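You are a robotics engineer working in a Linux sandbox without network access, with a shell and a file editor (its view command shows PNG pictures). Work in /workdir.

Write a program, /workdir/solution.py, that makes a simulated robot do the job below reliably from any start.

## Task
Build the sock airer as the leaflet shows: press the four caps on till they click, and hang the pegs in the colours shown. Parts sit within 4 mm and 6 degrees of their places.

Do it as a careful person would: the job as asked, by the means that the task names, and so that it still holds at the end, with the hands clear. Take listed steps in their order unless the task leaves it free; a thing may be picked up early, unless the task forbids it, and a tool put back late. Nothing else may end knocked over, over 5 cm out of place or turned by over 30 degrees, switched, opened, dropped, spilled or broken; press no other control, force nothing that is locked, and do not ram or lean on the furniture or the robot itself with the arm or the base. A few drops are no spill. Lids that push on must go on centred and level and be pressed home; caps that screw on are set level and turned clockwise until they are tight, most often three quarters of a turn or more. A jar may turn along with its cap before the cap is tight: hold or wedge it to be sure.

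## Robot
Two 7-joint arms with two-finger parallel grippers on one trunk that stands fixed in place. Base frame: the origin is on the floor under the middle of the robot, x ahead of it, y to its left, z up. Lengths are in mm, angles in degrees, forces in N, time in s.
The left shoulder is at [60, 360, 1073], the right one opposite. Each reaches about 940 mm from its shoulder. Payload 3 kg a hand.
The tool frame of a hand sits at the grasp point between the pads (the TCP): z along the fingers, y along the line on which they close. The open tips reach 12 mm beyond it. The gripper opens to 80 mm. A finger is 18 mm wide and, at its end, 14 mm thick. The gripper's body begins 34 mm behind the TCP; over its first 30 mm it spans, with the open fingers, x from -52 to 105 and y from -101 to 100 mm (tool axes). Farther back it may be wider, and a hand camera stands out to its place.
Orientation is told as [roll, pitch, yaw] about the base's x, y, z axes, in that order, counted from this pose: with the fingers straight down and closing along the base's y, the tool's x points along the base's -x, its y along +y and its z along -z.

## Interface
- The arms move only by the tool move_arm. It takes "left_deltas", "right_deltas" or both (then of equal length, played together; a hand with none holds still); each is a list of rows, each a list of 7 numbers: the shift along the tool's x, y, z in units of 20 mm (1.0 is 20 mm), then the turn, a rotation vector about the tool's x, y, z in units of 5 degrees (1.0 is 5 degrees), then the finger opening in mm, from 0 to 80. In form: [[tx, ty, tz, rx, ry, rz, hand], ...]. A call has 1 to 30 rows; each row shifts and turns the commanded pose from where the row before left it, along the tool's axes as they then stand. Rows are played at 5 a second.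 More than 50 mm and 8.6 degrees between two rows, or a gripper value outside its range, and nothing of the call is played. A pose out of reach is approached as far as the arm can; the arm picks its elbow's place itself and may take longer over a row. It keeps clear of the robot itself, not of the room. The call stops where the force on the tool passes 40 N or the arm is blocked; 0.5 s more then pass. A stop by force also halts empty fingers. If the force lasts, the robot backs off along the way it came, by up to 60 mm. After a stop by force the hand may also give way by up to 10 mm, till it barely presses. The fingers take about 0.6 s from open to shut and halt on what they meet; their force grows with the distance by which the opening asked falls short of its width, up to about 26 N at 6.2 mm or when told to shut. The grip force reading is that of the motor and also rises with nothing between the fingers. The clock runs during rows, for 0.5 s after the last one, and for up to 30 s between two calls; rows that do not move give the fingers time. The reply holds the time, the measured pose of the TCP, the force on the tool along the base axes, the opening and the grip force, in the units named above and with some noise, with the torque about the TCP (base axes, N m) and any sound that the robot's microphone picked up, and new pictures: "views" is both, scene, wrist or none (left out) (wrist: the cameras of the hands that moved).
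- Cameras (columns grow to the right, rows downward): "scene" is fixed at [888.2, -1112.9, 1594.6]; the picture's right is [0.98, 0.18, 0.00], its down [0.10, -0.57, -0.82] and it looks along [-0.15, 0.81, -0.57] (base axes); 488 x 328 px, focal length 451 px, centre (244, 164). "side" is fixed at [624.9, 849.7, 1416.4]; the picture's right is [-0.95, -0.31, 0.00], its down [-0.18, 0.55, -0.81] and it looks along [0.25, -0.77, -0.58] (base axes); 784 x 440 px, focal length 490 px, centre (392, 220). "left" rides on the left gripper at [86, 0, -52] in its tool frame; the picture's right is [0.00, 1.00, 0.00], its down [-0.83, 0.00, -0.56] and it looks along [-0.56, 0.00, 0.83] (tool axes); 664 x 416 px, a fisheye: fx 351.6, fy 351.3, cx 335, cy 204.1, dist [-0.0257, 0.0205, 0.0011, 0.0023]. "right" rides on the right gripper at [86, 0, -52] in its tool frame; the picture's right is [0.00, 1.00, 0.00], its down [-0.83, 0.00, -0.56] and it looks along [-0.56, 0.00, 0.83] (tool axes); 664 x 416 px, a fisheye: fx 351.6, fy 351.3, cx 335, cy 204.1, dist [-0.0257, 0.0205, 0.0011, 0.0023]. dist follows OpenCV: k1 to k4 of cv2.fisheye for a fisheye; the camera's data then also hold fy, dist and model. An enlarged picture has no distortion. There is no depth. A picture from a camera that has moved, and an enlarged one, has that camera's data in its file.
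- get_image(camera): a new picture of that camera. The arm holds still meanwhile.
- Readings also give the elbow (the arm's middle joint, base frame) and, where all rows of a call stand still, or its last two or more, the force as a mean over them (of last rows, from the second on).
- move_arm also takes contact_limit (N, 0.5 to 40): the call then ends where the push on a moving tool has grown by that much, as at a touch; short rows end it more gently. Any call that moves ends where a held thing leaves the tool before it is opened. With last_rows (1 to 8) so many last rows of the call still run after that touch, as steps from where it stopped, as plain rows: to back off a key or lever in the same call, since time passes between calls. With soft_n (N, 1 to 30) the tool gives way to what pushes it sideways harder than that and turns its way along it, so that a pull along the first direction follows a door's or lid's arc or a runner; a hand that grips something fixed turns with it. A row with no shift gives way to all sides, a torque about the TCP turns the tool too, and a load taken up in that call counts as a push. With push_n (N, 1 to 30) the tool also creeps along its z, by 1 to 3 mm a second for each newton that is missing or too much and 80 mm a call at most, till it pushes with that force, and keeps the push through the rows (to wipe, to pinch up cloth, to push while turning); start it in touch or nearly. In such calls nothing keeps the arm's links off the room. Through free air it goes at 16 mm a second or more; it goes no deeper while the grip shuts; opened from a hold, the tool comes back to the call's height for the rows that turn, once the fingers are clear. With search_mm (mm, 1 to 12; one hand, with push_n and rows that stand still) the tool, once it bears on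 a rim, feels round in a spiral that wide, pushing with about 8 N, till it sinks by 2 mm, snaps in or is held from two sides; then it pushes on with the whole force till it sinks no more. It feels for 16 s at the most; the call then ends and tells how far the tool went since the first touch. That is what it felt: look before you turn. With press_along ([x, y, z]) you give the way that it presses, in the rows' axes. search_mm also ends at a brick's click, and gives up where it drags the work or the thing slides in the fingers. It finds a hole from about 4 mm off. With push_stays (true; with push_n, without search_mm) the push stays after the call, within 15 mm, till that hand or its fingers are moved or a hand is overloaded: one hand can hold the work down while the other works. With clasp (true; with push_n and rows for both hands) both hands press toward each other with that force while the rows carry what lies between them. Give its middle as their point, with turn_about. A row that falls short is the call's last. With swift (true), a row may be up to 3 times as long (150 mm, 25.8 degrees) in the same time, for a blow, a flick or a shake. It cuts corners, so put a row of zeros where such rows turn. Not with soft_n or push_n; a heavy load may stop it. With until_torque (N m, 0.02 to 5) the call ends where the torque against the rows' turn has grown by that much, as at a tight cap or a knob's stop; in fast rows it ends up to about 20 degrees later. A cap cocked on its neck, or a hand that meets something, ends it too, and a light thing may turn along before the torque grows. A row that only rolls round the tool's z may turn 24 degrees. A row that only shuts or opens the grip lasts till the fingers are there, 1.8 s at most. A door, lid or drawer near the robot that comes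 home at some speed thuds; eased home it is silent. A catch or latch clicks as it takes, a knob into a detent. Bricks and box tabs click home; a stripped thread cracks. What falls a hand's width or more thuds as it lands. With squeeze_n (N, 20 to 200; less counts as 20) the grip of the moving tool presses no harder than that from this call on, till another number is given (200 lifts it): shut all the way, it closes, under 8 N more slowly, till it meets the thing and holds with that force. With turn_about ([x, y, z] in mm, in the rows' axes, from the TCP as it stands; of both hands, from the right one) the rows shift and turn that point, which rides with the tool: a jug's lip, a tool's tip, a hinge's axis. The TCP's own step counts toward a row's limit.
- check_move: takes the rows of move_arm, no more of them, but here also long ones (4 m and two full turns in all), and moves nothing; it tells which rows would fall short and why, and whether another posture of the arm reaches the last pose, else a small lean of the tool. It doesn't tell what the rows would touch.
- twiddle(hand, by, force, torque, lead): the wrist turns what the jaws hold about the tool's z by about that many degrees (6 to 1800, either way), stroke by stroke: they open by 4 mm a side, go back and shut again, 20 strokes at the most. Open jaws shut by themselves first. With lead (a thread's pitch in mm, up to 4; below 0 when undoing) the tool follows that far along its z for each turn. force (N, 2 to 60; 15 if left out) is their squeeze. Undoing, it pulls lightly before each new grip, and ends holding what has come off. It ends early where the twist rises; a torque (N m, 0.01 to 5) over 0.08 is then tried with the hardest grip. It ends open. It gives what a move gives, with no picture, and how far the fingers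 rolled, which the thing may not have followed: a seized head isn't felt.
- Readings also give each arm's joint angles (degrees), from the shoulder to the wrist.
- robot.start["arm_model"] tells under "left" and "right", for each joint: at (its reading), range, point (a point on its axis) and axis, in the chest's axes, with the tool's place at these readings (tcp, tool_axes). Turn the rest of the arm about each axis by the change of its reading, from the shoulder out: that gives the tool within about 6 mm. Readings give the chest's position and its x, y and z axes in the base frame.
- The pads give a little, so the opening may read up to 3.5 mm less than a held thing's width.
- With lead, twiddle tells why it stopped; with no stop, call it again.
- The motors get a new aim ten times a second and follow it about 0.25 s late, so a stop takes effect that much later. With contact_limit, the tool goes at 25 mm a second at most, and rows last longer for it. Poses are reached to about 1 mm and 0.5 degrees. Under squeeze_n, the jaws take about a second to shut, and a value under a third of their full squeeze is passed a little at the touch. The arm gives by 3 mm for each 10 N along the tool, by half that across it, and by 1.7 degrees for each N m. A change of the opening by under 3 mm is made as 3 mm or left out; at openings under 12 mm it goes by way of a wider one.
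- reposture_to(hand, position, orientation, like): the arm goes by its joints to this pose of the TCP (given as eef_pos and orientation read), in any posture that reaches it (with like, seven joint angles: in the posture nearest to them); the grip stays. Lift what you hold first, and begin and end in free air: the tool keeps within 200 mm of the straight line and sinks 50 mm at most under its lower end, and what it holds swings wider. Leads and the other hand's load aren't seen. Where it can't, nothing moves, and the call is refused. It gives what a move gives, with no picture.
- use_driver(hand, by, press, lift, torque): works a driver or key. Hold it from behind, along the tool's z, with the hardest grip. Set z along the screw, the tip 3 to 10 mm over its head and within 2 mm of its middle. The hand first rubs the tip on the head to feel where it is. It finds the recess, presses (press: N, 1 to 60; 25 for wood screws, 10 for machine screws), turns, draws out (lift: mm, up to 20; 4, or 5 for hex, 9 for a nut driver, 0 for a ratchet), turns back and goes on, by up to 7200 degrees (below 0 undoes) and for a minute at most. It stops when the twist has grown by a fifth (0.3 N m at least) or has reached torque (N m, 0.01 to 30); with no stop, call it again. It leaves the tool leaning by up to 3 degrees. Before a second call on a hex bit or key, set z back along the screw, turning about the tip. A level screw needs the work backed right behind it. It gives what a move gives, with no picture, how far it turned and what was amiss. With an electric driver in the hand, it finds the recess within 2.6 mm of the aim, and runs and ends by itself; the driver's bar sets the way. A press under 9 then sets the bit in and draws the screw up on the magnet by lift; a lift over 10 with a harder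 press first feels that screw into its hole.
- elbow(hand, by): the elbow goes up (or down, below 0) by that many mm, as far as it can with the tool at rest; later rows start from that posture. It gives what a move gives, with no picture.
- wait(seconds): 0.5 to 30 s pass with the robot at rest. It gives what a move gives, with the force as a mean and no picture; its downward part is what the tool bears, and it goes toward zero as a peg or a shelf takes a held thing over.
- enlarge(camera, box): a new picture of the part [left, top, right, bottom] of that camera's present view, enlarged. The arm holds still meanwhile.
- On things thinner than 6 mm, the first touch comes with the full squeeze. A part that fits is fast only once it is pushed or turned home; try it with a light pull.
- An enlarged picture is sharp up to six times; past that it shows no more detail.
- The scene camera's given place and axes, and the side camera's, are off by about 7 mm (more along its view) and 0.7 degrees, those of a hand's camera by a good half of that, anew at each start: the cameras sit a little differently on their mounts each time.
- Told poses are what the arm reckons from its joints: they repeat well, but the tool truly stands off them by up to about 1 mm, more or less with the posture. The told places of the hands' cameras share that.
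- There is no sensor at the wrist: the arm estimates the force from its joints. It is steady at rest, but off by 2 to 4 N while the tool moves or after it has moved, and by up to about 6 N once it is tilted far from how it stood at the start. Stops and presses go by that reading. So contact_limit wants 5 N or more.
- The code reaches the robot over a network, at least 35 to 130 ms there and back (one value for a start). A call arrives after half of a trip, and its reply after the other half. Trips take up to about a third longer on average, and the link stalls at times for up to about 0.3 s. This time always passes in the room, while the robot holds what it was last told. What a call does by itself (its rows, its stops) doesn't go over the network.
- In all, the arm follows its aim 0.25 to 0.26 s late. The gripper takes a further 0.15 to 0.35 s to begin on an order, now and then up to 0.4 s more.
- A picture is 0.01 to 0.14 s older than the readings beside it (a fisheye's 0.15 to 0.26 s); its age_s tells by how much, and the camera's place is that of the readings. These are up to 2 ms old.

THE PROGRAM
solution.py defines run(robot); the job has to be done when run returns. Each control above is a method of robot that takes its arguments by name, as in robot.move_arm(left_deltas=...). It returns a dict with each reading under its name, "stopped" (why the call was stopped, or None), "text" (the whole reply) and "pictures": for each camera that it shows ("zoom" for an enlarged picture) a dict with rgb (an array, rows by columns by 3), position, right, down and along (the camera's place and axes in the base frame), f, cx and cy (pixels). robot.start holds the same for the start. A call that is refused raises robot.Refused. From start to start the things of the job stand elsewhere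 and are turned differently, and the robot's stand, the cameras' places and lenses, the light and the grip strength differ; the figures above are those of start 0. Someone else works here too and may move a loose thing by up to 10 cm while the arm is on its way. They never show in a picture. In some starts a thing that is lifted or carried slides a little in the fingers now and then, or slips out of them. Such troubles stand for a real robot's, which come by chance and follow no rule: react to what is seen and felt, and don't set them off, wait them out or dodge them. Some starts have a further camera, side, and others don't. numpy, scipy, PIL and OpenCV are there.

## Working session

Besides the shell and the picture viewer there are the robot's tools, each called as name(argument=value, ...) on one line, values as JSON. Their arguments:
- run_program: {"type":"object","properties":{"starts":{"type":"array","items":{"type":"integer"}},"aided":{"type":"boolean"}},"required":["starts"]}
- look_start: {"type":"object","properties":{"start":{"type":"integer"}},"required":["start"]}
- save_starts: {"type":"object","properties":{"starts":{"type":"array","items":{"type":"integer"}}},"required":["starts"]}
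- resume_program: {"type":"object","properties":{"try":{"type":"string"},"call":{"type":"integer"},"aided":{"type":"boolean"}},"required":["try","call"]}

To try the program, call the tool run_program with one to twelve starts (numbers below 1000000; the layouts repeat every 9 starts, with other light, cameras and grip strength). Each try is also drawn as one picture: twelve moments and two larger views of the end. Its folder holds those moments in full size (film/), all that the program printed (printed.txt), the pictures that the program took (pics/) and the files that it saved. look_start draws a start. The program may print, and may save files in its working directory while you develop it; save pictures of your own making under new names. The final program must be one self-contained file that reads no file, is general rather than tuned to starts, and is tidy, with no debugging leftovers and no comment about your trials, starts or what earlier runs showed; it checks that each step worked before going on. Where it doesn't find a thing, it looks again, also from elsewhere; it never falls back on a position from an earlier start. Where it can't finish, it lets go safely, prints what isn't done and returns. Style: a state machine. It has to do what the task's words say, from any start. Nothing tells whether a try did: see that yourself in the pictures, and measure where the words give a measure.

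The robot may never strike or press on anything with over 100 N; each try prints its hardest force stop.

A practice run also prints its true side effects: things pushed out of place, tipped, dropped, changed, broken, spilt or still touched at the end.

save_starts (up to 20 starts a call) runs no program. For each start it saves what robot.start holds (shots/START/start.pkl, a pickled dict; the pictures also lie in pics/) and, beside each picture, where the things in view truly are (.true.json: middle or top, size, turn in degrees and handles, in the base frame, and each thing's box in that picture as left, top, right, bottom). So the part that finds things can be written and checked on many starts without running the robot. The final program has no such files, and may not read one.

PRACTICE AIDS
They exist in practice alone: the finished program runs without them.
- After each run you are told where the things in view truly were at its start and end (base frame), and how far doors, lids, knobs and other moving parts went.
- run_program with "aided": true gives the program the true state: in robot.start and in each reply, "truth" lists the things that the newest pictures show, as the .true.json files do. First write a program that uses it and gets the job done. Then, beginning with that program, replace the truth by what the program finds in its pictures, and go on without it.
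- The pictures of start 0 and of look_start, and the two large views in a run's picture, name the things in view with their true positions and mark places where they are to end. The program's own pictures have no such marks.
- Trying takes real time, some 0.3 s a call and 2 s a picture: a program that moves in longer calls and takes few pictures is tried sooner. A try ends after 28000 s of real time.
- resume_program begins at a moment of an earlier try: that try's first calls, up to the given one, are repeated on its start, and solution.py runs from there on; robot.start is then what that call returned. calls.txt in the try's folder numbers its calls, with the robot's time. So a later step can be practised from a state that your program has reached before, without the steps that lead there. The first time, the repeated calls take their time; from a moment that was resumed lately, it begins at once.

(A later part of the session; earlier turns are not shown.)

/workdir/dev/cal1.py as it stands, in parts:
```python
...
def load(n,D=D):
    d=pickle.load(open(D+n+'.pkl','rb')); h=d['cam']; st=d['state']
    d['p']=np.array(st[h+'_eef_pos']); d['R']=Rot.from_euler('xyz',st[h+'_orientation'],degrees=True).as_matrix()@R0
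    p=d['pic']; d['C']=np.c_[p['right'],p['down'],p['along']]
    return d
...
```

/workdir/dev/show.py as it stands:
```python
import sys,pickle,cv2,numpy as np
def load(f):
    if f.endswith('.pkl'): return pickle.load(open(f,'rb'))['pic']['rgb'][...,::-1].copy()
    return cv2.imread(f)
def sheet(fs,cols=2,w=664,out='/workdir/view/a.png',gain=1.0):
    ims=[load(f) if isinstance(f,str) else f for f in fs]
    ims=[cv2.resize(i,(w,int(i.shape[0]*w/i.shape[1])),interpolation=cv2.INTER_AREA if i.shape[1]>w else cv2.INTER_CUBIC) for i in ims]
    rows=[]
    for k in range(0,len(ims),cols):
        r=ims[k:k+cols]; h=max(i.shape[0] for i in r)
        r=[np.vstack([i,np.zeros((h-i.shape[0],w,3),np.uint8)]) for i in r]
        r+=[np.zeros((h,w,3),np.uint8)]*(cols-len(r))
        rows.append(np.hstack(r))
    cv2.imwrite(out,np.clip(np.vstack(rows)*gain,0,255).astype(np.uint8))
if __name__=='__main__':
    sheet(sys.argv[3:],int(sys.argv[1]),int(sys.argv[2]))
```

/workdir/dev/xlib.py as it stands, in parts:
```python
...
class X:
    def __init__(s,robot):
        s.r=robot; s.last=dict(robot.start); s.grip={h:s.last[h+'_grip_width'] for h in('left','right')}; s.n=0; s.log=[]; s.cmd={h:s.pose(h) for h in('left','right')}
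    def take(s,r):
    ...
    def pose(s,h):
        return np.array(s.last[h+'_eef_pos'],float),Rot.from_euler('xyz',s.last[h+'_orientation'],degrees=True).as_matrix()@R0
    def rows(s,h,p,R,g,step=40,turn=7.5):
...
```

```bash
cd /workdir/runs/006_start0; head -n 32 printed.txt | cut -c1-260; python3 ../../dev/show.py 3 600 barheld.pkl hook.pkl legheld.pkl legover.pkl side1.pkl scene1.pkl
```

```text
touch [ 620.6 -520.2  752.4] [-0.9, 0.6, 0.4]
right t=14.3 [619.3 -12.3 752.4] err [ 0.3 -0.3  1.4] 0.20 deg F [0.1, -2.4, 3.7] w 42.2 q [ 17  48  16  99 -20  36 -48] 
right t=15.3 [618.9 -12.1 752.5] err [-0.4  0.2  0.1] 0.10 deg F [-0.1, -1.9, 0.6] w 32.6 q [ 17  48  16  98 -20  36 -48] STOP stopped in row 1 (right hand): the force on the tool passed its limit at 40 N (the readings are from after the stop); the commanded p
right t=23.3 [ 720.8 -590.3  752.3] err [ 0.8 -0.3  0.8] 0.36 deg F [-0.3, -1.1, 3.3] w 0.0 q [-16  53  -3  87   4  40 -22] 
right t=32.4 [681.  -42.5 752.4] err [0.  0.5 1.4] 0.30 deg F [-1.8, -0.2, 4.3] w 42.6 q [ 13  54  16  87 -20  42 -56] 
right t=34.2 [681.  -42.2 752.4] err [0.  0.3 0. ] 0.17 deg F [0.1, -0.2, 3.6] w 25.3 q [ 13  54  16  88 -20  41 -56] 
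right t=41.2 [ 719.8 -529.3  752. ] err [-0.2  0.7  0.5] 0.10 deg F [0.2, -0.7, 1.1] w 25.3 q [-12  50  -2  93   3  37 -16] 
[([619.0, -12.0, 746.0], -88.0, 0, [740.0, 752.0]), ([719.0, -530.0, 746.0], 180.0, 0, [740.0, 752.0])]
right t=50.6 [766.1  21.1 806.3] err [-0.42 -0.43  0.3 ] 0.30 deg F [0.0, -1.2, 0.1] w 80.0 q [  16   62   20   68  -44   42 -119] 
touch [767.3  21.3 760.7] [0.6, -0.6, 0.5]
right t=56.7 [767.3  21.1 762.7] err [ 0.  -0.2  0. ] 0.10 deg F [0.4, -0.6, -0.7] w 80.0 q [  18   68   18   64  -44   40 -118] 
right t=58.1 [738.7  24.6 764.9] err [ 1.18 -0.36  2.2 ] 0.51 deg F [4.9, 0.4, 1.5] w 80.0 q [  18   62   17   74  -47   36 -112] 
right t=61.9 [589.3  -4.7 762.1] err [-0.7  0.3 -0.6] 0.41 deg F [5.9, 1.6, 3.1] w 80.0 q [ 21  42  11 110 -61  19 -95] 
[([674.0, 3.0, 758.0], -91.0, 0, [740.0, 776.0])]
left t=70.6 [823.3 351.1 832.9] err [-0.84  0.71  0.9 ] 0.29 deg F [0.7, 0.1, -2.5] w 30.4 q [ 6 51 -6 80  5 40  4] 
left t=72.5 [825.2 350.2 753.6] err [ 1.06 -0.19  1.6 ] 0.22 deg F [-0.2, 0.1, 4.7] w 30.4 q [ 5 60 -5 75  5 34  5] 
left t=74.3 [825.5 350.3 753.6] err [0.3 0.1 0. ] 0.14 deg F [1.1, 0.2, 3.5] w 15.4 q [ 5 60 -5 75  5 34  5] 
left t=76.0 [824.  349.2 799. ] err [-0.14 -1.19 -3.  ] 0.14 deg F [2.6, 2.0, -0.5] w 15.4 q [ 5 55 -6 79  5 37  5] 
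left t=79.2 [700.6 545.  803.1] err [0.6 0.  1.1] 0.32 deg F [1.3, 1.6, -1.3] w 15.4 q [ -37   46   22   96   -8   45 -105] 
left t=80.6 [700.1 545.2 753.4] err [0.1 0.2 0.9] 0.35 deg F [1.5, 0.3, 2.4] w 15.4 q [ -35   51   20   94  -10   41 -105] 
left t=82.4 [700.5 545.5 753.4] err [0.4 0.3 0. ] 0.14 deg F [0.6, 0.0, 4.2] w 36.2 q [ -35   51   20   94  -10   41 -105] 
left t=83.3 [699.6 545.4 805.8] err [-0.4  0.4 -2.2] 0.39 deg F [2.3, 1.1, -1.3] w 36.5 q [ -37   45   21   96   -8   45 -105] 
[([852.0, 216.0, 748.0], -84.0, 90, [740.0, 756.0]), ([830.0, 269.0, 748.0], -87.0, 90, [740.0, 756.0]), ([830.0, 310.0, 748.0], -90.0, 90, [740.0, 756.0]), ([700.0, 521.0, 748.0], 180.0, 90, [740.0, 756.0])]
left t=85.4 [700.3 535.4 804.1] err [ 0.3 -0.6  0.6] 0.33 deg F [1.0, 1.0, -2.2] w 36.5 q [ -6  41  -6 102 -43  40 -66] 
left t=86.8 [699.7 536.5 755. ] err [-0.3  0.5  1.5] 0.22 deg F [0.3, 2.5, 2.2] w 36.5 q [ -6  48  -6  99 -44  37 -64] 
left t=88.8 [700.1 536.1 755.3] err [ 0.4 -0.4  0.3] 0.10 deg F [1.4, 1.2, 1.8] w 15.4 q [ -6  48  -6  99 -44  37 -63] 
left t=90.2 [699.2 535.8 901.5] err [-0.8 -0.2 -2. ] 0.40 deg F [1.0, 0.2, -1.9] w 15.4 q [ -7  31  -4 104 -39  48 -72] 
left t=93.2 [680.  400.3 999.9] err [ 0.   0.3 -0.1] 0.47 deg F [3.7, 4.7, 0.4] w 15.4 q [ -43   32   29   98   43   78 -124] 
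[([852.0, 216.0, 748.0], -84.0, 90, [740.0, 756.0]), ([830.0, 269.0, 748.0], -87.0, 90, [740.0, 756.0]), ([830.0, 310.0, 748.0], -90.0, 90, [740.0, 756.0]), ([680.0, 392.0, 1015.0], 180.0, 0, [909.0, 1121.0])]
left t=95.9 [ 701.2   99.5 1000.2] err [ 1.2 -0.5  0.2] 0.41 deg F [0.4, 2.6, 0.6] w 15.4 q [ -21   34   39  101   52   52 -114] 
left t=97.9 [ 743.6 -120.4  906.1] err [-0.25  0.34  0.1 ] 0.36 deg F [1.0, 2.2, -0.2] w 15.4 q [   7   63   35   66   42   40 -102] 
left t=99.3 [ 744.1 -121.2  873.5] err [ 0.25 -0.46 -0.5 ] 0.37 deg F [1.2, 2.4, 1.4] w 15.4 q [   8   67   34   64   41   40 -103] 
```

View /workdir/view/a.png

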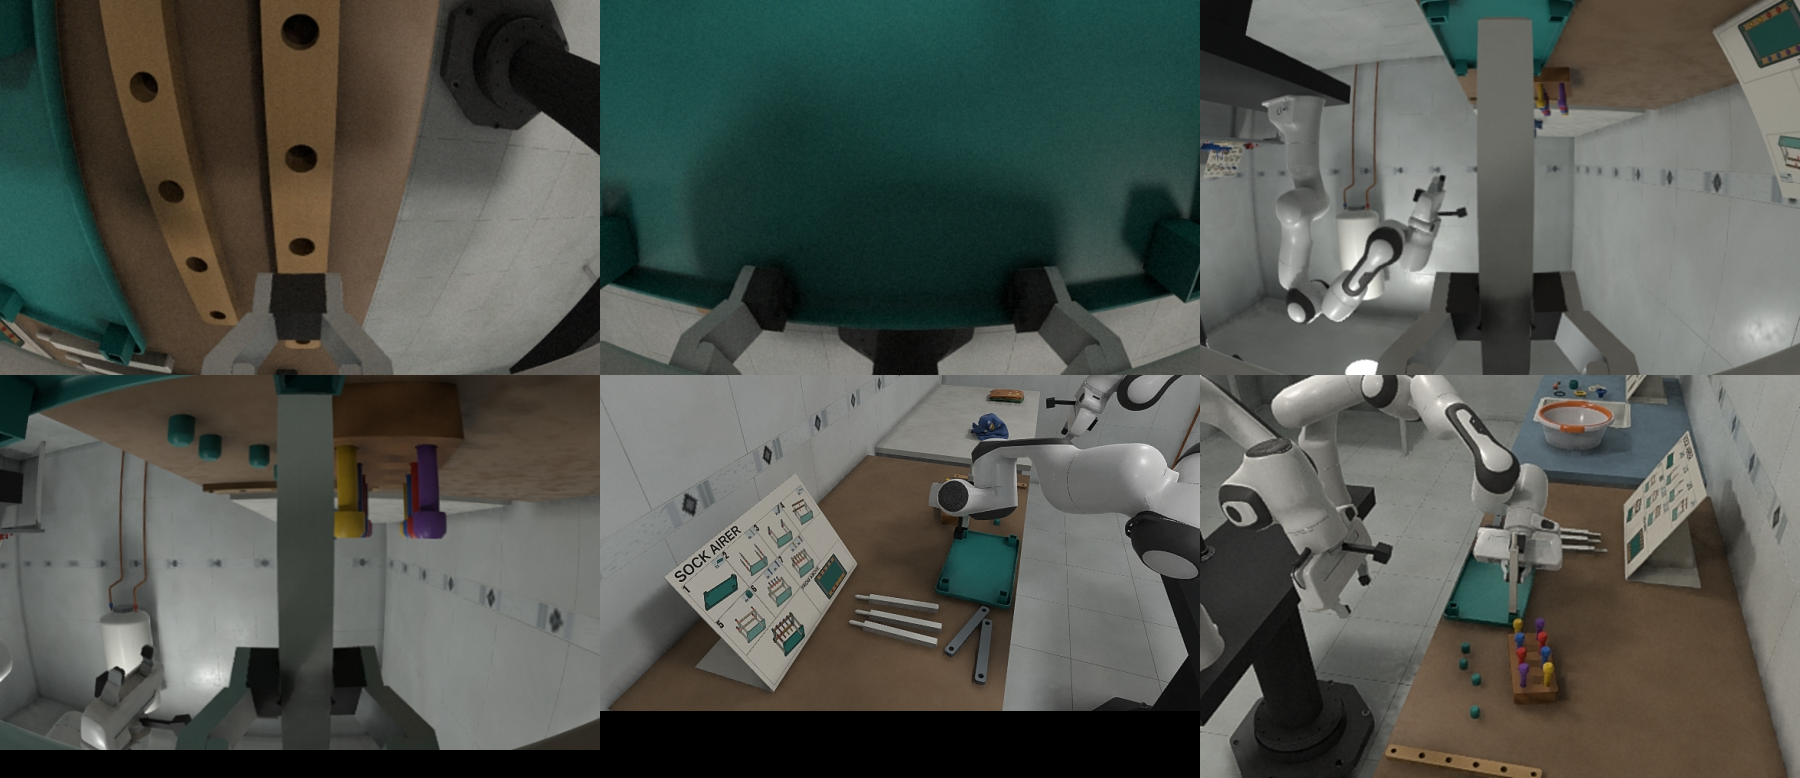

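View /workdir/runs/006_start0/film.png

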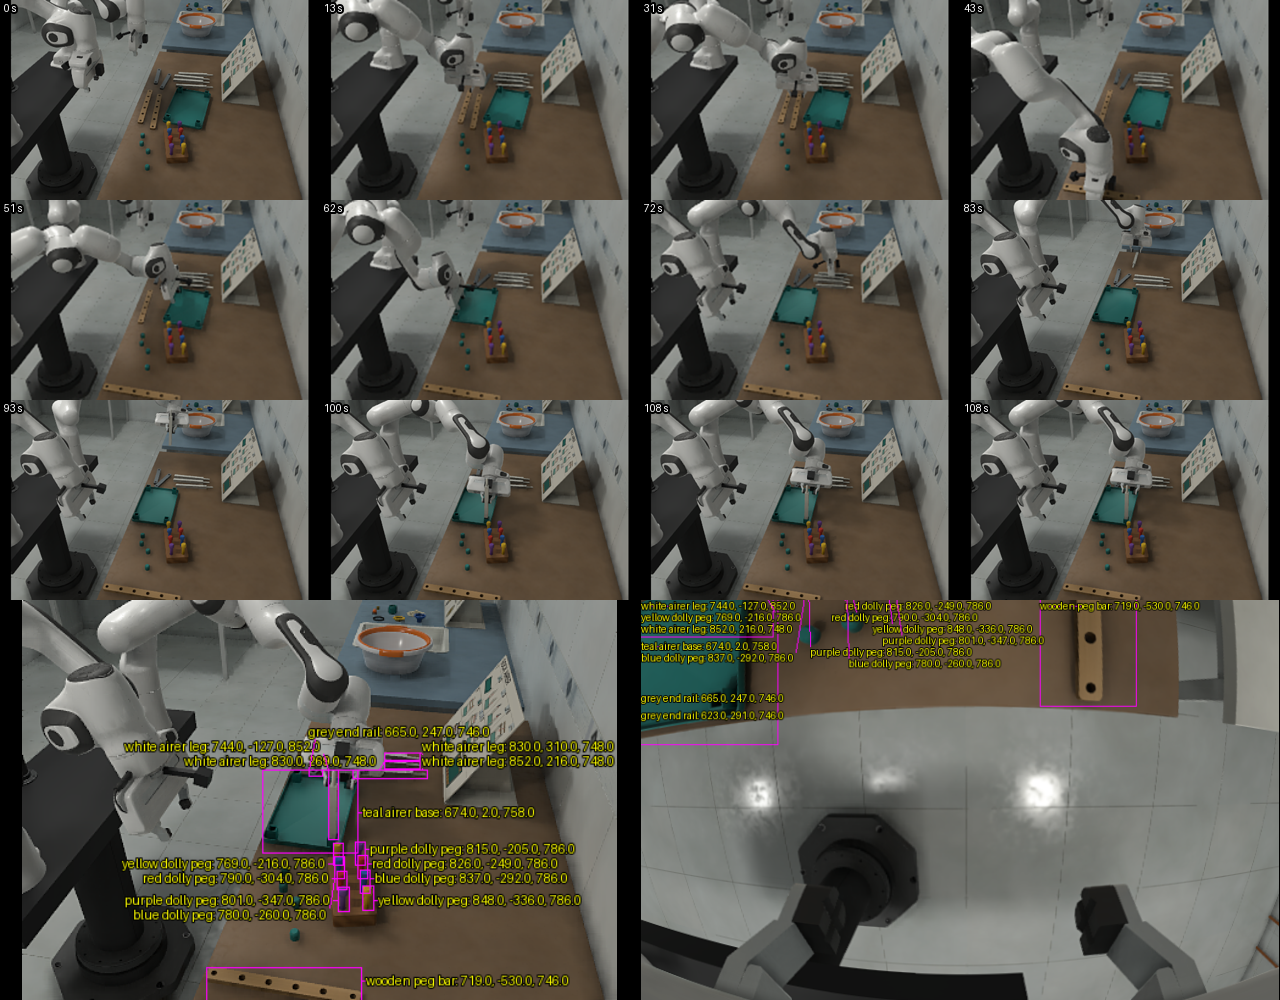

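```bash
mkdir -p /workdir/src; cd /workdir; cat > src/a_geometry.py <<'E'
"""Builds the sock airer that the leaflet shows.

The job runs as a state machine (class Builder).  Lengths are in mm, angles in
degrees, poses are 4 x 4 matrices in the robot's base frame.
"""
import itertools
from dataclasses import dataclass, field
from enum import Enum, auto

import cv2
import numpy as np
from scipy.optimize import linear_sum_assignment
from scipy.spatial.transform import Rotation

# --------------------------------------------------------------------------
# Geometry
# --------------------------------------------------------------------------

X, Y, UP = np.eye(3)
FINGERS_DOWN = np.diag([-1.0, 1.0, -1.0])


class Trouble(Exception):
    """A step did not work out; the state machine looks again and retries."""


def unit(v):
    v = np.asarray(v, float)
    return v / np.maximum(np.linalg.norm(v, axis=-1, keepdims=True), 1e-9)


def turn(axis, degrees):
    return Rotation.from_rotvec(np.radians(degrees) * np.asarray(axis, float)).as_matrix()


def pose_of(position=(0, 0, 0), axes=np.eye(3)):
    pose = np.eye(4)
    pose[:3, :3], pose[:3, 3] = axes, position
    return pose


def flat_pose(x, y, z, yaw):
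    return pose_of((x, y, z), turn(UP, yaw))


def shifted(pose, by):
    return pose_of(pose[:3, 3] + by, pose[:3, :3])


def raised(pose, by):
    return shifted(pose, by * UP)


def inverse(pose):
    return pose_of(-pose[:3, :3].T @ pose[:3, 3], pose[:3, :3].T)


def place(pose, points):
    return np.asarray(points, float) @ pose[:3, :3].T + pose[:3, 3]


def heading(vector):
    return np.degrees(np.arctan2(vector[1], vector[0]))


def direction(degrees):
    return turn(UP, degrees) @ X


def wrapped(degrees, period=360.0):
    return (degrees + period / 2) % period - period / 2


def angle_between(a, b):
    return np.degrees(np.arccos(np.clip(unit(a) @ unit(b), -1, 1)))


def apart(a, b):
    """Distance and angle between two poses."""
    angle = Rotation.from_matrix(a[:3, :3].T @ b[:3, :3]).magnitude()
    return np.linalg.norm(a[:3, 3] - b[:3, 3]), np.degrees(angle)


def aligning(a, b):
    """The shortest rotation that takes direction a to direction b."""
    axis = np.cross(a, b)
    if np.linalg.norm(axis) < 1e-6:
        axis = np.cross(a, X if abs(unit(a)[0]) < 0.9 else Y)
    return turn(unit(axis), angle_between(a, b))


def hand_axes(yaw, lean=0.0):
    """Tool axes: straight down, turned by yaw, then leant so that the camera rises."""
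    return turn(UP, yaw) @ turn(Y, lean) @ FINGERS_DOWN


def grid(*ranges):
    return np.array(list(itertools.product(*ranges)), float)


class Boxes:
    """A set of oriented boxes, for clearances and lines of sight."""

    def __init__(self, items):
        self.poses = np.array([pose for pose, _ in items]).reshape(-1, 4, 4)
        self.halves = np.array([half for _, half in items], float).reshape(-1, 3)

    def distance(self, points):
        """Signed distance from each point to the nearest box."""
        points = np.asarray(points, np.float32)
        flat = points.reshape(-1, 3)
        nearest = np.full(len(flat), 1e4, np.float32)
        for pose, half in zip(self.poses.astype(np.float32), self.halves.astype(np.float32)):
            a, b, c = (np.abs((flat - pose[:3, 3]) @ pose[:3, :3]) - half).T
            outside = np.sqrt(np.maximum(a, 0) ** 2 + np.maximum(b, 0) ** 2 + np.maximum(c, 0) ** 2)
            nearest = np.minimum(nearest, outside + np.minimum(np.maximum(np.maximum(a, b), c), 0))
        return nearest.reshape(points.shape[:-1])

    def hide(self, eye, points, margin=0.0):
        """Which points have a box between them and the eye."""
        hidden = np.zeros(len(points), bool)
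        for pose, half in zip(self.poses, self.halves + margin):
            start = (eye - pose[:3, 3]) @ pose[:3, :3]
            ray = (points - eye) @ pose[:3, :3] + 1e-9
            a, b = (-half - start) / ray, (half - start) / ray
            enter, leave = np.minimum(a, b).max(1), np.maximum(a, b).min(1)
            hidden |= (enter < leave) & (leave > 0) & (enter < 1 - 1.5 * margin / np.linalg.norm(ray, axis=1))
        return hidden


def box(xs, ys, zs):
    """An axis-parallel box as (pose, half sizes)."""
    spans = np.array([xs, ys, zs], float)
    return pose_of(spans.mean(1)), np.abs(spans[:, 1] - spans[:, 0]) / 2


def placed_boxes(pose, items):
    return [(pose @ local, half) for local, half in items]

E
cat > src/b_kinematics.py <<'E'

# --------------------------------------------------------------------------
# The arm's kinematics and bulk
# --------------------------------------------------------------------------

TIP = 12.4            # how far the finger tips reach beyond the TCP
FINGER_HALF = 9.0     # half of a finger's width
REST_POSTURE = np.array([0.0, 0.0, 0.0, 120.0, 0.0, 50.0, 0.0])
POSTURE_WEIGHTS = np.array([1.0, 1.0, 1.0, 1.0, 1.0, 1.0, 1.0])
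ELBOW_BEND = 46.0     # least bend of the elbow; straighter, the arm sticks


def balls(points, radius):
    return np.c_[points, np.full(len(points), radius)]


def finger_balls(opening):
    tips = grid((-7, 0, 7), (2, 7, 12), (10.4, 4, -3))
    shanks = grid((-6, 6), (5, 16), (-14,)), grid((-6, 6), (8, 22), (-27,))
    one = np.vstack([balls(tips, 2), balls(shanks[0], 5), balls(shanks[1], 6)])
    one[:, 1] += opening / 2
    return np.vstack([one, one * (1, -1, 1, 1)])


PALM_BALLS = np.vstack([
    balls(grid((-9, 9), np.linspace(-88, 88, 9), (-48,)), 14),
    balls(grid((0,), np.linspace(-72, 72, 5), (-78,)), 32),
    balls(grid((-38,), (-14, 14), (-58, -78, -98)), 15),
    [(92, 0, -62, 21), (70, 0, -82, 11), (50, 0, -96, 11)],
    balls(grid((0,), (0,), (-130, -170, -210, -245)), 52),
    balls(grid((0,), (-60, 60), (-122,)), 30)])


def hand_boxes(opening):
    """What the hand hides from its own camera, in the tool frame."""
    items = [box((-32, 32), (-102, 102), (-105, -38)), box((-18, 18), (-102, 102), (-40, -33))]
    for side in (1, -1):
        inner = opening / 2
        items.append(box((-9.5, 9.5), (side * inner, side * (inner + 14.5)), (-10, 9.5)))
        items.append(box((-11, 11), (side * (inner + 6), side * (inner + 28)), (-36, -6)))
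    return items


class Kinematics:
    """Forward and inverse kinematics of one arm, for many poses at a time."""

    def __init__(self, model, chest, inward):
        self.at = np.array(model["at"], float)
        self.low, self.high = np.array(model["range"], float).T
        self.points = place(chest, model["point"])
        self.axes = unit(np.array(model["axis"]) @ chest[:3, :3].T)
        axes = Rotation.from_matrix(np.array(model["tool_axes"]).T).as_matrix()
        self.tool = chest @ pose_of(model["tcp"], axes)
        self.shoulder = self.points[0]
        self.link_balls = self._link_balls(inward)

    def _link_balls(self, inward):
        """Balls round the forearm and wrist; the forearm's strut lies on the inner side."""
        wrist, back = self.points[5], unit(self.points[3] - self.points[5])
        along = self.axes[4] * np.sign(self.axes[4] @ back)
        strut = self.axes[5] * np.sign(self.axes[5] @ self.axes[3]) * inward
        spots = [(0, -5, 58), (0, 35, 58), (0, 75, 55), (55, 85, 42), (110, 80, 40), (165, 55, 52),
                 (215, 10, 62), (280, 0, 62), (345, 0, 62)]
        items = [(*(wrist + a * along + b * strut), r) for a, b, r in spots]
        return np.array(items + [(*(self.points[3] + b * strut), 68) for b in (-50, 50)])

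    def links(self, joints):
        """The motion of each link from the model's posture: (7, n, 4, 4)."""
        motion, result = np.broadcast_to(np.eye(4), (len(joints), 4, 4)), []
        for point, axis, angle in zip(self.points, self.axes, np.radians(joints - self.at).T):
            cross = np.cross(np.eye(3), axis)
            step = np.tile(np.eye(4), (len(joints), 1, 1))
            step[:, :3, :3] += (np.sin(angle)[:, None, None] * cross
                                + (1 - np.cos(angle))[:, None, None] * (cross @ cross))
            step[:, :3, 3] = point - step[:, :3, :3] @ point
            motion = motion @ step
            result.append(motion)
        return np.array(result)

    def _linearised(self, joints, poses):
        links = self.links(joints)
        tool = links[-1] @ self.tool
        axes = np.einsum("jnab,jb->nja", links[:, :, :3, :3], self.axes)
        points = np.einsum("jnab,jb->nja", links[:, :, :3, :3], self.points)
        points += links[:, :, :3, 3].transpose(1, 0, 2)
        jacobian = np.concatenate([np.cross(axes, tool[:, None, :3, 3] - points) / 400, axes], 2)
        turns = Rotation.from_matrix(poses[:, :3, :3] @ tool[:, :3, :3].transpose(0, 2, 1)).as_rotvec()
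        return jacobian.transpose(0, 2, 1), np.c_[(poses[:, :3, 3] - tool[:, :3, 3]) / 400, turns]

    def first_guess(self, poses):
        joints = np.tile(self.at, (len(poses), 1))
        joints[:, :6] = (0, 35, 0, 95, 0, 50)
        offset = poses[:, :3, 3] - self.shoulder
        joints[:, 0] = np.degrees(np.arctan2(offset[:, 1], offset[:, 0])) * np.sign(self.axes[0][2])
        links = self.links(joints)
        change = (links[-1] @ self.tool)[:, :3, :3].transpose(0, 2, 1) @ poses[:, :3, :3]
        roll = np.degrees(np.arctan2(change[:, 1, 0] - change[:, 0, 1], change[:, 0, 0] + change[:, 1, 1]))
        middle = (self.low[6] + self.high[6]) / 2
        roll *= np.sign(self.axes[6] @ self.tool[:3, 2])
        joints[:, 6] = middle + wrapped(joints[:, 6] + roll - middle)
        return joints

    def solve(self, poses, guess=None, rounds=30):
        """The postures that the arm would take at these poses, and their margins in degrees."""
        poses = np.asarray(poses)
        joints = self.first_guess(poses) if guess is None else np.array(guess, float)
        for _ in range(rounds):
            jacobian, error = self._linearised(joints, poses)
            pull = -0.4 * POSTURE_WEIGHTS * np.radians(joints - REST_POSTURE)
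            rest = error - np.einsum("nab,nb->na", jacobian, pull)
            gram = jacobian @ jacobian.transpose(0, 2, 1) + 1e-4 * np.eye(6)
            step = pull + np.einsum("nab,na->nb", jacobian, np.linalg.solve(gram, rest[..., None])[..., 0])
            joints += np.degrees(step / np.maximum(1, np.abs(step).max(1, keepdims=True) / 0.35))
            joints[:, 3] = np.maximum(joints[:, 3], ELBOW_BEND - 10)
        margins = np.minimum(joints - self.low, self.high - joints).min(1) - 8
        margins = np.minimum(margins, joints[:, 3] - ELBOW_BEND)
        missed = np.linalg.norm(self._linearised(joints, poses)[1], axis=1) > 0.02
        return joints, np.where(missed, -90.0, margins)

    def arm_balls(self, joints):
        """Centres of the forearm's balls in these postures: (n, balls, 3)."""
        forearm = self.links(joints)[4]
        return self.link_balls[:, :3] @ forearm[:, :3, :3].transpose(0, 2, 1) + forearm[:, None, :3, 3]

E
cat > dev/ld.py <<'E'
import glob,sys
def source(upto='zzz'):
    return ''.join(open(f).read() for f in sorted(glob.glob('/workdir/src/*.py')) if f.split('/')[-1]<upto)
if __name__=='__main__':
    s=source()
    for extra in sys.argv[1:]: s+='\n\n'+open(extra).read()
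    open('/workdir/solution.py','w').write(s)
E
cat > dev/kfit.py <<'E'
import ld,pickle,re,glob
exec(ld.source('c'))
np.set_printoptions(precision=2,suppress=True,linewidth=200)
D=pickle.load(open('/workdir/shots/0/start.pkl','rb'))
chest=pose_of(D['chest position'],np.array(D['chest axes']).T)
K={h:Kinematics(D['arm_model'][h],chest,s) for h,s in(('left',-1),('right',1))}
for h in K: print(K[h].link_balls[:3])
data=[]
for f in glob.glob('/workdir/runs/00[3-6]*/printed.txt'):
    for l in open(f):
        m=re.match(r'(left|right) t=.* q \[([^\]]*)\]',l)
        if m: data.append((m[1],np.array(m[2].split(),float)))
data=[d for d in data if d[1][3]>40]
print(len(data))
from scipy.optimize import least_squares
def pred():
    out=[]
    for h in K:
        Q=np.array([q for a,q in data if a==h]); P=K[h].links(Q)[-1]@K[h].tool
        q,m=K[h].solve(P); out.append(np.c_[Q,q-Q,m])
    return np.vstack(out)
o=pred(); print(o[:,7:14].std(0),abs(o[:,7:14]).max(0))
def f(x):
    POSTURE_WEIGHTS[:]=np.exp(np.r_[0,x[:6]]); POSTURE_WEIGHTS[:]/=POSTURE_WEIGHTS.max(); REST_POSTURE[[0,1,2,4,5,6]]=x[6:]*30
    return np.r_[pred()[:,9],x[:6]*2,(x[6:]-[0,0,0,0,1.6,0])*2]
s=least_squares(f,np.r_[np.zeros(6),0,0,0,0,1.6,0],diff_step=None,max_nfev=20); f(s.x); print(POSTURE_WEIGHTS,REST_POSTURE)
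o=pred(); print(o[:,7:14].std(0),abs(o[:,7:14]).max(0)); print(o[np.argsort(-abs(o[:,9]))[:8]].round().astype(int))
E
cd dev; python3 kfit.py
```

```text
[[ 467.5   188.28 1187.2    58.  ]
 [ 451.28  151.72 1187.2    58.  ]
 [ 435.05  115.16 1187.21   55.  ]]
[[ 384.16 -293.18 1233.1    58.  ]
 [ 377.17 -253.79 1233.09   58.  ]
 [ 370.18 -214.41 1233.07   55.  ]]
71
[5.24 2.31 6.78 0.54 9.05 1.47 5.1 ] [19.46 11.16 20.24  2.32 30.67  6.63 18.71]
[0.32 1.   0.17 0.08 0.06 0.46 0.24] [ 20.96  30.64  38.11 120.    48.27  30.92  16.36]
[3.42 0.46 3.63 0.21 4.95 0.76 3.55] [10.5   2.02 10.5   1.03 24.09  5.24 19.67]
[[-13 -13   7 145   2  48  -7  11   0 -10   0  -3   0   2  21]
 [ 21  42  11 110 -61  19 -95  -9   2  10  -1  -9   5   4  47]
 [ 25  34  -3 106   3  40  20  -8   0   8   0  -7   0   5  57]
 [  6  47  -6  86   6  49  -2  -5   0   6   0  -6   0   3  40]
 [  6  29  -7 116   6  36  -5  -6   0   6   0  -5   0   3  50]
 [  2  31   0 121 -20   4  22   8   0  -6   1  21  -1 -16  28]
 [ 16  28  -5 120 -20   9  31   7   0  -6   1  11  -1  -8  33]
 [ -2  14   8 129  -3  37   8   6   0  -6   0   2   0  -2  37]]
```

```bash
cd /workdir; python3 - <<'E'
s=open('src/b_kinematics.py').read()
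s=s.replace("POSTURE_WEIGHTS = np.array([1.0, 1.0, 1.0, 1.0, 1.0, 1.0, 1.0])\n","").replace("POSTURE_WEIGHTS * ","")
s=s.replace("REST_POSTURE = np.array([0.0, 0.0, 0.0, 120.0, 0.0, 50.0, 0.0])","REST_POSTURE = np.array([0.0, 30.0, 0.0, 120.0, 0.0, 40.0, 0.0])")
open('src/b_kinematics.py','w').write(s)
E
cat > src/c_shapes.py <<'E'

# --------------------------------------------------------------------------
# The parts of the kit
# --------------------------------------------------------------------------

TABLE = 740.0
TRAY_HALF = np.array([95.0, 150.0])
TRAY_FLOOR, TRAY_RIM, SOCKET_TOP = 6.0, 14.0, 36.0
SOCKET_X, SOCKET_Y, SOCKET_HALF = 72.0, 128.0, 11.3
LEG_SHOULDER, LEG_LENGTH = 174.0, 212.0
SLAT = 12.0           # thickness of rails and bars
PEG_HOLES = (75.0, 25.0, -25.0, -75.0)
PEG_NECK, PEG_LENGTH, PEG_IN_BLOCK = 66.0, 83.0, 5.0
CAP_HEIGHT = 19.0

# Colours as log(R/G) and log(B/G) less those of the table, and how far they may stray.
COLOURS = {
    "table": (0.0, 0.0, 0.10), "teal": (-1.05, 0.21, 0.62), "white": (-0.20, 0.20, 0.15),
    "grey": (-0.27, 0.28, 0.17), "wood": (0.03, -0.15, 0.11), "red": (0.90, 0.10, 0.42),
    "yellow": (0.03, -1.05, 0.55), "purple": (0.17, 0.85, 0.36), "blue": (-0.58, 0.73, 0.36)}
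PEG_COLOURS = ("red", "yellow", "purple", "blue")


def ring(radius, z, centre=(0, 0), count=32):
    angles = np.linspace(0, 2 * np.pi, count, endpoint=False)
    return np.c_[centre[0] + radius * np.cos(angles), centre[1] + radius * np.sin(angles), np.full(count, z)]


def lathe(*profile):
    return np.vstack([ring(radius, z) for radius, z in profile])


def rounded(half_x, half_y, radius, z):
    """The corners of a rectangle with rounded corners, counter-clockwise."""
    arcs = []
    for quarter, (sx, sy) in enumerate(((1, 1), (-1, 1), (-1, -1), (1, -1))):
        angles = np.radians(90 * quarter + np.linspace(0, 90, 5))
        arcs.append(np.c_[sx * (half_x - radius) + radius * np.cos(angles),
                          sy * (half_y - radius) + radius * np.sin(angles), np.full(5, z)])
    return np.vstack(arcs)


def along_loop(corners, spacing):
    """Evenly spaced points on a closed line, and its tangents there."""
    loop = np.vstack([corners, corners[:1]])
    steps = np.diff(loop, axis=0)
    run = np.r_[0, np.cumsum(np.linalg.norm(steps, axis=1))]
    at = np.arange(spacing / 2, run[-1], spacing)
    index = np.searchsorted(run, at) - 1
    return loop[index] + unit(steps[index]) * (at - run[index])[:, None], unit(steps[index])


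def face_edges(loops):
    """Edge points of a flat face, as rows of point, way out of the face, and face normal."""
    rows = []
    for corners, spacing, is_hole, normal in loops:
        points, tangents = along_loop(corners, spacing)
        out = np.cross(tangents, UP) * (-1 if is_hole else 1)
        rows.append(np.c_[points, out, np.tile(normal, (len(points), 1))])
    return np.vstack(rows)


@dataclass
class Shape:
    """What a part looks like and how much room it takes, in its own frame."""
    solids: list                 # convex pieces, for the outline
    boxes: list                  # for clearances and lines of sight
    creases: np.ndarray = field(default_factory=lambda: np.zeros((0, 9)))
    axis: int = 2                # the long axis, or the axis of a round part
    width: float = 0.0           # across the fingers

    def __post_init__(self):
        self.corners = np.vstack(self.solids or [self.creases[:, :3]])
        self.centre = (self.corners.min(0) + self.corners.max(0)) / 2
        skins = [place(pose, grid(*[np.linspace(-h, h, max(2, int(h / 7) + 1)) for h in half]))
                 for pose, half in self.boxes]
        self.skin = np.vstack(skins or [self.corners])


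def slat_shape(half_length, half_width, holes):
    loops = []
    for side in (1, -1):
        z = side * SLAT / 2
        loops.append((rounded(half_length, half_width, 6, z), 4.0, False, side * UP))
        loops += [(ring(radius, z, (x, 0)), 1.3, True, side * UP) for x, radius in holes]
    body = np.vstack([rounded(half_length, half_width, 6, z) for z in (-SLAT / 2, SLAT / 2)])
    inner = half_length / 3
    solids = [np.c_[np.clip(body[:, 0], low, high), body[:, 1:]]
              for low, high in ((-half_length, -inner), (-inner, inner), (inner, half_length))]
    bulk = box((-half_length, half_length), (-half_width, half_width), (-SLAT / 2, SLAT / 2))
    return Shape(solids, [bulk], face_edges(loops), axis=0, width=2 * half_width)


def base_shape():
    hx, hy = TRAY_HALF
    levels = ((0.0, 1.0), (0.0, TRAY_RIM - 1.5), (1.5, TRAY_RIM))
    solids = [np.vstack([rounded(hx - inset, hy - inset, 12 - inset, z) for inset, z in levels])]
    boxes = [box((-hx, hx), (-hy, hy), (0, TRAY_FLOOR))]
    loops = []
    for side in (1, -1):
        boxes.append(box((side * (hx - 3), side * hx), (-hy, hy), (0, TRAY_RIM)))
        boxes.append(box((-hx, hx), (side * (hy - 3), side * hy), (0, TRAY_RIM)))
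    for x, y in grid((SOCKET_X, -SOCKET_X), (SOCKET_Y, -SOCKET_Y)):
        xs, ys = (x - SOCKET_HALF, x + SOCKET_HALF), (y - SOCKET_HALF, y + SOCKET_HALF)
        solids.append(grid(xs, ys, (TRAY_FLOOR, SOCKET_TOP)))
        boxes.append(box(xs, ys, (0, SOCKET_TOP)))
        loops.append((rounded(8.3, 8.3, 0.1, SOCKET_TOP - 2) + (x, y, 0), 2.5, True, UP))
    return Shape(solids, boxes, face_edges(loops), axis=1)


def leg_shape():
    def square(half, *heights):
        return grid((-half, half), (-half, half), heights)
    solids = [np.vstack([square(6, 0), square(8, 3, 60)]), square(8, 60, 120), square(8, 120, LEG_SHOULDER),
              lathe((5, LEG_SHOULDER), (5, LEG_LENGTH - 6), (1.5, LEG_LENGTH))]
    boxes = [box((-8, 8), (-8, 8), (0, LEG_SHOULDER)), box((-5, 5), (-5, 5), (LEG_SHOULDER, LEG_LENGTH))]
    return Shape(solids, boxes, width=16.0)


def peg_shape():
    solids = [lathe((3, 0), (5.9, 6), (5.9, PEG_NECK)),
              lathe((8.5, PEG_NECK), (10, PEG_NECK + 3), (10, PEG_LENGTH - 5), (7, PEG_LENGTH))]
    boxes = [box((-5.5, 5.5), (-5.5, 5.5), (0, PEG_NECK)), box((-9.5, 9.5), (-9.5, 9.5), (PEG_NECK, PEG_LENGTH))]
    return Shape(solids, boxes, width=20.0)


def cap_shape():
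    solid = lathe((10, 0), (10, CAP_HEIGHT - 4), (6.5, CAP_HEIGHT))
    return Shape([solid], [box((-9.5, 9.5), (-9.5, 9.5), (0, CAP_HEIGHT))], width=20.0)


SHAPES = {
    "base": base_shape(), "leg": leg_shape(), "peg": peg_shape(), "cap": cap_shape(),
    "rail": slat_shape(86, 11, [(SOCKET_X, 5.5), (-SOCKET_X, 5.5)]),
    "bar": slat_shape(141, 13, [(SOCKET_Y, 5.5), (-SOCKET_Y, 5.5)] + [(x, 6.4) for x in PEG_HOLES])}
KIT_COLOURS = {"base": "teal", "leg": "white", "rail": "grey", "bar": "wood", "cap": "teal"}

E
cat > src/d_vision.py <<'E'

# --------------------------------------------------------------------------
# Pictures, and fitting shapes to their edges
# --------------------------------------------------------------------------

def tones(rgb):
    """log(R/G), log(B/G) and log brightness: shade changes only the last."""
    logs = np.log(np.maximum(rgb, 0) + 2)
    return np.stack([logs[..., 0] - logs[..., 1], logs[..., 2] - logs[..., 1], logs[..., 1]], -1)


def likeness(tone, colour):
    """Near 1 where the tone (less the table's) has that colour, near 0 elsewhere."""
    red, blue, spread = COLOURS[colour]
    off = np.hypot(tone[..., 0] - red, tone[..., 1] - blue) / spread
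    return 1 / (1 + off ** 4)


class Lens:
    """Maps points to pixels for a camera at a pose (x right, y down, z ahead)."""

    def __init__(self, picture, pose):
        self.pose, self.eye = pose, pose[:3, 3]
        self.size = np.array(picture["rgb"].shape[1::-1])
        self.focus = np.array([picture["f"], picture.get("fy", picture["f"])])
        self.centre = np.array([picture["cx"], picture["cy"]]) - 0.5
        self.bend = picture["dist"] if picture.get("model") == "fisheye" else None

    def depth(self, points):
        return (points - self.eye) @ self.pose[:3, 2]

    def pixels(self, points):
        local = (np.asarray(points, float) - self.eye) @ self.pose[:3, :3]
        if self.bend is None:
            return self.centre + self.focus * local[..., :2] / np.maximum(local[..., 2:], 1.0)
        side = np.linalg.norm(local[..., :2], axis=-1, keepdims=True) + 1e-9
        angle = np.minimum(np.arctan2(side, local[..., 2:]), 1.5)
        angle = angle * (1 + sum(k * angle ** (2 * i + 2) for i, k in enumerate(self.bend)))
        return self.centre + self.focus * local[..., :2] * angle / side

    def rays(self, pixels):
        flat = (np.asarray(pixels, float) - self.centre) / self.focus
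        if self.bend is not None:
            bent = np.linalg.norm(flat, axis=-1, keepdims=True) + 1e-9
            angle = bent
            for _ in range(6):
                angle = bent / (1 + sum(k * angle ** (2 * i + 2) for i, k in enumerate(self.bend)))
            flat = flat * np.tan(angle) / bent
        return unit(np.concatenate([flat, np.ones_like(flat[..., :1])], -1) @ self.pose[:3, :3].T)

    def on_level(self, pixels, z):
        rays = self.rays(pixels)
        return self.eye + rays * (z - self.eye[2]) / np.minimum(rays[..., 2:], -1e-6)

    def frames(self, pixels, margin=0.0):
        return np.all((pixels >= margin) & (pixels <= self.size - 1 - margin), axis=-1)


class View(Lens):
    """A picture with its camera, the table's tone in it, and the hand that is in the way."""

    def __init__(self, picture, pose, table_tone, hand=()):
        super().__init__(picture, pose)
        self.rgb = picture["rgb"].astype(np.float32)
        self.table_tone, self.hand = table_tone, list(hand)

    def sample(self, pixels, image=None):
        pixels = np.asarray(pixels, np.float32)
        rows = pixels.reshape(len(pixels), -1, 2)
        image = self.rgb if image is None else image
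        values = cv2.remap(image, rows[..., 0], rows[..., 1], cv2.INTER_LINEAR, borderMode=cv2.BORDER_REPLICATE)
        return values.reshape(pixels.shape[:-1] + image.shape[2:])

    def tone_image(self, blur=1.0):
        return tones(cv2.GaussianBlur(self.rgb, (0, 0), blur)) - self.table_tone.astype(np.float32)


@dataclass
class Fit:
    pose: np.ndarray
    support: float = 0.0     # the share of the visible edge points that lie on an edge
    seen: int = 0            # how many edge points were visible

    def good(self, support=0.55, seen=25):
        return self.support >= support and self.seen >= seen


def outline(view, shape, pose, spacing=7.0):
    """Points of the shape on its outline in this view, and the outward ways in the picture."""
    hulls, points, normals = [], [np.zeros((0, 3))], [np.zeros((0, 2))]
    for solid in shape.solids:
        world = place(pose, solid)
        if view.depth(world).min() < 8:
            continue
        pixels = view.pixels(world)
        order = cv2.convexHull(pixels.astype(np.float32), returnPoints=False)[:, 0]
        if len(order) < 3:
            continue
        loop = np.r_[order, order[:1]]
        steps = np.diff(pixels[loop], axis=0)
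        lengths = np.linalg.norm(steps, axis=1) + 1e-9
        run = np.r_[0, np.cumsum(lengths)]
        at = np.arange(spacing / 2, run[-1], max(spacing, run[-1] / 500))
        index = np.searchsorted(run, at) - 1
        share = ((at - run[index]) / lengths[index])[:, None]
        points.append(solid[loop[index]] * (1 - share) + solid[loop[index + 1]] * share)
        out = unit(steps)[:, ::-1] * (1, -1)
        out *= np.sign(np.sum(out * (pixels[order] - pixels[order].mean(0)), axis=1, keepdims=True))
        normals.append(out[index])
        hulls.append((out, np.sum(out * pixels[order], axis=1)))
    points, normals = np.vstack(points), np.vstack(normals)
    beyond = view.pixels(place(pose, points)) + 1.5 * normals
    free = np.ones(len(points), bool)
    for out, limits in hulls:
        free &= np.any(beyond @ out.T > limits, axis=1)
    return points[free], normals[free]


def edge_points(view, shape, pose, blockers):
    """The shape's visible edge points, their outward ways, and which of them are creases."""
    points, normals = outline(view, shape, pose)
    creases = shape.creases
    at = place(pose, creases[:, :3])
    facing = np.sum(unit(view.eye - at) * (creases[:, 6:] @ pose[:3, :3].T), axis=1) > 0.2
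    creases, at = creases[facing], at[facing]
    tangents = np.cross(creases[:, 3:6], creases[:, 6:]) @ pose[:3, :3].T
    across = unit(view.pixels(at + 0.1 * tangents) - view.pixels(at))[:, ::-1] * (1, -1)
    outward = view.pixels(at + 0.1 * creases[:, 3:6] @ pose[:3, :3].T) - view.pixels(at)
    across *= np.sign(np.sum(across * outward, axis=1, keepdims=True))
    is_crease = np.r_[np.zeros(len(points), bool), np.ones(len(creases), bool)]
    points, normals = np.vstack([points, creases[:, :3]]), np.vstack([normals, across])
    world = place(pose, points)
    visible = view.frames(view.pixels(world), 6) & (view.depth(world) > 8)
    visible[visible] = ~blockers.hide(view.eye, world[visible], 1.0)
    return points[visible], normals[visible], is_crease[visible]


def edge_candidates(view, pixels, normals, is_crease, colour, reach):
    """Along each normal: the places of edges, and how well each suits the part's edge."""
    steps = np.arange(-reach - 6, reach + 7)
    line = pixels[:, None] + steps[:, None] * normals[:, None]
    tangents = (normals[:, ::-1] * (1, -1))[:, None]
    profile = np.mean([view.sample(line + s * tangents) for s in (-2.4, -1.2, 0, 1.2, 2.4)], axis=0)
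    smooth = cv2.GaussianBlur(profile, (7, 1), 1.0)
    slope = np.linalg.norm(np.gradient(smooth, axis=1), axis=2)
    means = tones(cv2.blur(profile, (3, 1))) - view.table_tone
    inside, outside = np.roll(means, 3, axis=1), np.roll(means, -3, axis=1)
    darker = np.clip((inside[..., 2] - outside[..., 2]) / 0.3, 0, 1)
    contrast = np.clip(np.linalg.norm(inside - outside, axis=2) / 0.25, 0, 1)
    if colour is None:
        suits = contrast
    else:
        own, other = likeness(inside, colour), likeness(outside, colour)
        change = np.clip(own - other, 0, 1)
        suits = np.where(is_crease[:, None], own * np.maximum(darker, 0.6 * change),
                         np.maximum(change * contrast, 0.3 * own * contrast))
    left, right = np.roll(slope, 1, axis=1), np.roll(slope, -1, axis=1)
    peak = (slope >= left) & (slope > right) & (np.abs(steps) <= reach) & view.frames(line, 3)
    strongest = cv2.dilate(slope, np.ones((1, 9), np.uint8))
    suits = suits * peak * (slope / (strongest + 1e-6)) ** 2 * slope / (slope + 0.02 * smooth.mean(2) + 0.3)
    return steps + 0.5 * (left - right) / np.minimum(left - 2 * slope + right, -1e-6) * peak, suits


def fit_shape(sights, colour, pose, slack, reach=5.0, frame=np.eye(3), pivot=None, blockers=()):
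    """Moves a part from its guessed pose till its edges lie on those of the pictures.

    sights are pairs of a view and a shape; slack says how far the part may shift along
    and turn about the axes of frame; reach is how far an edge is sought.
    """
    pivot = place(pose, sights[0][1].centre) if pivot is None else pivot
    slack = np.asarray(slack, float)

    def moved(change):
        axes = Rotation.from_rotvec(frame @ np.radians(change[3:] * slack[3:])).as_matrix()
        return pose_of(pivot + frame @ (change[:3] * slack[:3]) - axes @ pivot, axes) @ pose

    change, result = np.zeros(6), Fit(pose)
    for span in np.geomspace(reach, 0.7, 7):
        now, rows = moved(change), []
        nudged = [moved(change + 1e-3 * e) for e in np.eye(6)]
        for view, shape in sights:
            points, normals, is_crease = edge_points(view, shape, now, Boxes(view.hand + list(blockers)))
            if not len(points):
                continue
            pixels = view.pixels(place(now, points))
            scale = view.focus[0] / view.depth(place(now, points))
            window = np.maximum(span * scale, 2.5)
            places, suits = edge_candidates(view, pixels, normals, is_crease, colour, int(min(window.max(), 90)))
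            best = np.argmax(suits * np.exp(-(places / window[:, None]) ** 2), axis=1)
            pick = np.arange(len(points)), best
            slopes = [np.sum((view.pixels(place(p, points)) - pixels) * normals, axis=1) * 1e3 for p in nudged]
            unit_error = np.maximum(0.25 * span * scale, 0.6)
            rows.append(np.c_[np.c_[np.array(slopes).T, places[pick]] / unit_error[:, None], suits[pick]])
        if sum(len(r) for r in rows) < 8:
            return Fit(pose)
        rows = np.vstack(rows)
        slopes, offsets, suits = rows[:, :6], rows[:, 6], rows[:, 7]
        step = np.zeros(6)
        for width in (4.0, 2.0, 1.5, 1.0, 1.0):
            weights = suits / (1 + ((offsets - slopes @ step) / width) ** 2) ** 2
            step = np.linalg.solve((slopes.T * weights) @ slopes + np.eye(6), (slopes.T * weights) @ offsets - change)
        change = change + step
        hits = (np.abs(offsets - slopes @ step) < 2.2) & (suits > 0.08)
        result = Fit(moved(change), hits.mean(), len(hits))
    return result

E
cat > dev/vt.py <<'E'
import ld,pickle,sys
exec(ld.source())
from show import sheet
np.set_printoptions(precision=2,suppress=True,linewidth=200)
def told(p): return pose_of(p['position'],Rotation.from_matrix(np.c_[p['right'],p['down'],p['along']]).as_matrix())
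def epose(e): return pose_of(e[:3],Rotation.from_rotvec(np.radians(e[3:6])).as_matrix())
def loadv(f,e=np.zeros(6),tone=(.2,-.25,4.3)):
    d=pickle.load(open(f,'rb')); h=d['cam']; st=d['state']
    tool=pose_of(st[h+'_eef_pos'],Rotation.from_euler('xyz',st[h+'_orientation'],degrees=True).as_matrix()@FINGERS_DOWN)
    v=View(d['pic'],told(d['pic'])@epose(e),np.array(tone),placed_boxes(tool,hand_boxes(st[h+'_grip_width']))); v.tool=tool; v.state=st; v.opening=st[h+'_grip_width']
    return v
def draw(v,shape,pose,im=None,blockers=(),col=None,k=1):
    if im is None: im=cv2.resize(np.clip(255*(v.rgb[...,::-1]/255*1.3)**.8,0,255).astype(np.uint8),None,fx=k,fy=k,interpolation=cv2.INTER_CUBIC)
    P,n,c=edge_points(v,shape,pose,Boxes(v.hand+list(blockers)))
    for u,cc in zip(v.pixels(place(pose,P)),c): cv2.circle(im,tuple((((u+.5)*k-.5)*16).round().astype(int).tolist()),14,col or ((0,255,255) if cc else (0,0,255)),-1,cv2.LINE_AA,4)
    return im
FLAT=(10,10,.01,.01,.01,5)
E
cat > dev/m2.py <<'E'
exec(open('vt.py').read())
e=np.load('e_right0.npy'); D='/workdir/runs/005_start0/'
v=loadv(D+'cal1.pkl',e); tone=np.median(tones(cv2.GaussianBlur(v.rgb,(0,0),2))[200:450].reshape(-1,3),0); print(tone)
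L=lambda n,e=e:loadv(D+n+'.pkl',e,tone)
ims=[]
import time
def go(names,kind,col,pose,slack,e=e,show=1):
    V=[L(n,e) for n in names]; t=time.time()
    f=fit_shape([(v,SHAPES[kind]) for v in V],col,pose,slack); print(kind,f.pose[:3,3],heading(f.pose[:3,0]).round(2),f.support,f.seen,'%.2fs'%(time.time()-t))
    for v in V[:show]: ims.append(draw(v,SHAPES[kind],f.pose))
go(['cal0'],'bar','wood',flat_pose(619,-12,746,92),FLAT)
go(['sock0','sock1','fing40','cal0'],'base','teal',flat_pose(836,13,740,-7),FLAT,show=2)
go(['peg0'],'peg','red',flat_pose(790,-304,745,0),FLAT)
go(['cap0'],'cap','teal',flat_pose(664.5,-285.6,740,0),FLAT)
z=np.zeros(6)
go(['rail0'],'rail','grey',flat_pose(624,291,746,93),(10,10,5,.01,.01,5),z)
R=turn(UP,6)@turn(Y,90)
go(['pin0'],'leg','white',pose_of(np.array([849,353,748])-106*R[:,2],R),(10,10,5,.01,.01,5),z)
go(['foot0'],'leg','white',pose_of(np.array([849,353,748])-106*R[:,2],R),(10,10,5,.01,.01,5),z)
sheet(ims,4,500)
E
cd dev; python3 m2.py
```

```text
[ 0.25 -0.33  4.26]
bar [619.02 -10.87 746.  ] 92.05 0.9720496894409938 322 0.05s
base [836.68  13.72 740.  ] -6.58 0.5093833780160858 373 0.12s
peg [ 793.12 -301.66  745.  ] -0.43 0.5083333333333333 120 0.02s
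cap [ 664.4  -285.89  740.  ] -0.37 0.7058823529411765 51 0.01s
rail [623.44 291.27 741.72] 93.3 0.9530516431924883 213 0.04s
leg [743.2  342.58 746.33] -92.94 0.9333333333333333 150 0.03s
leg [742.52 342.52 746.19] -78.61 0.968503937007874 127 0.03s
```

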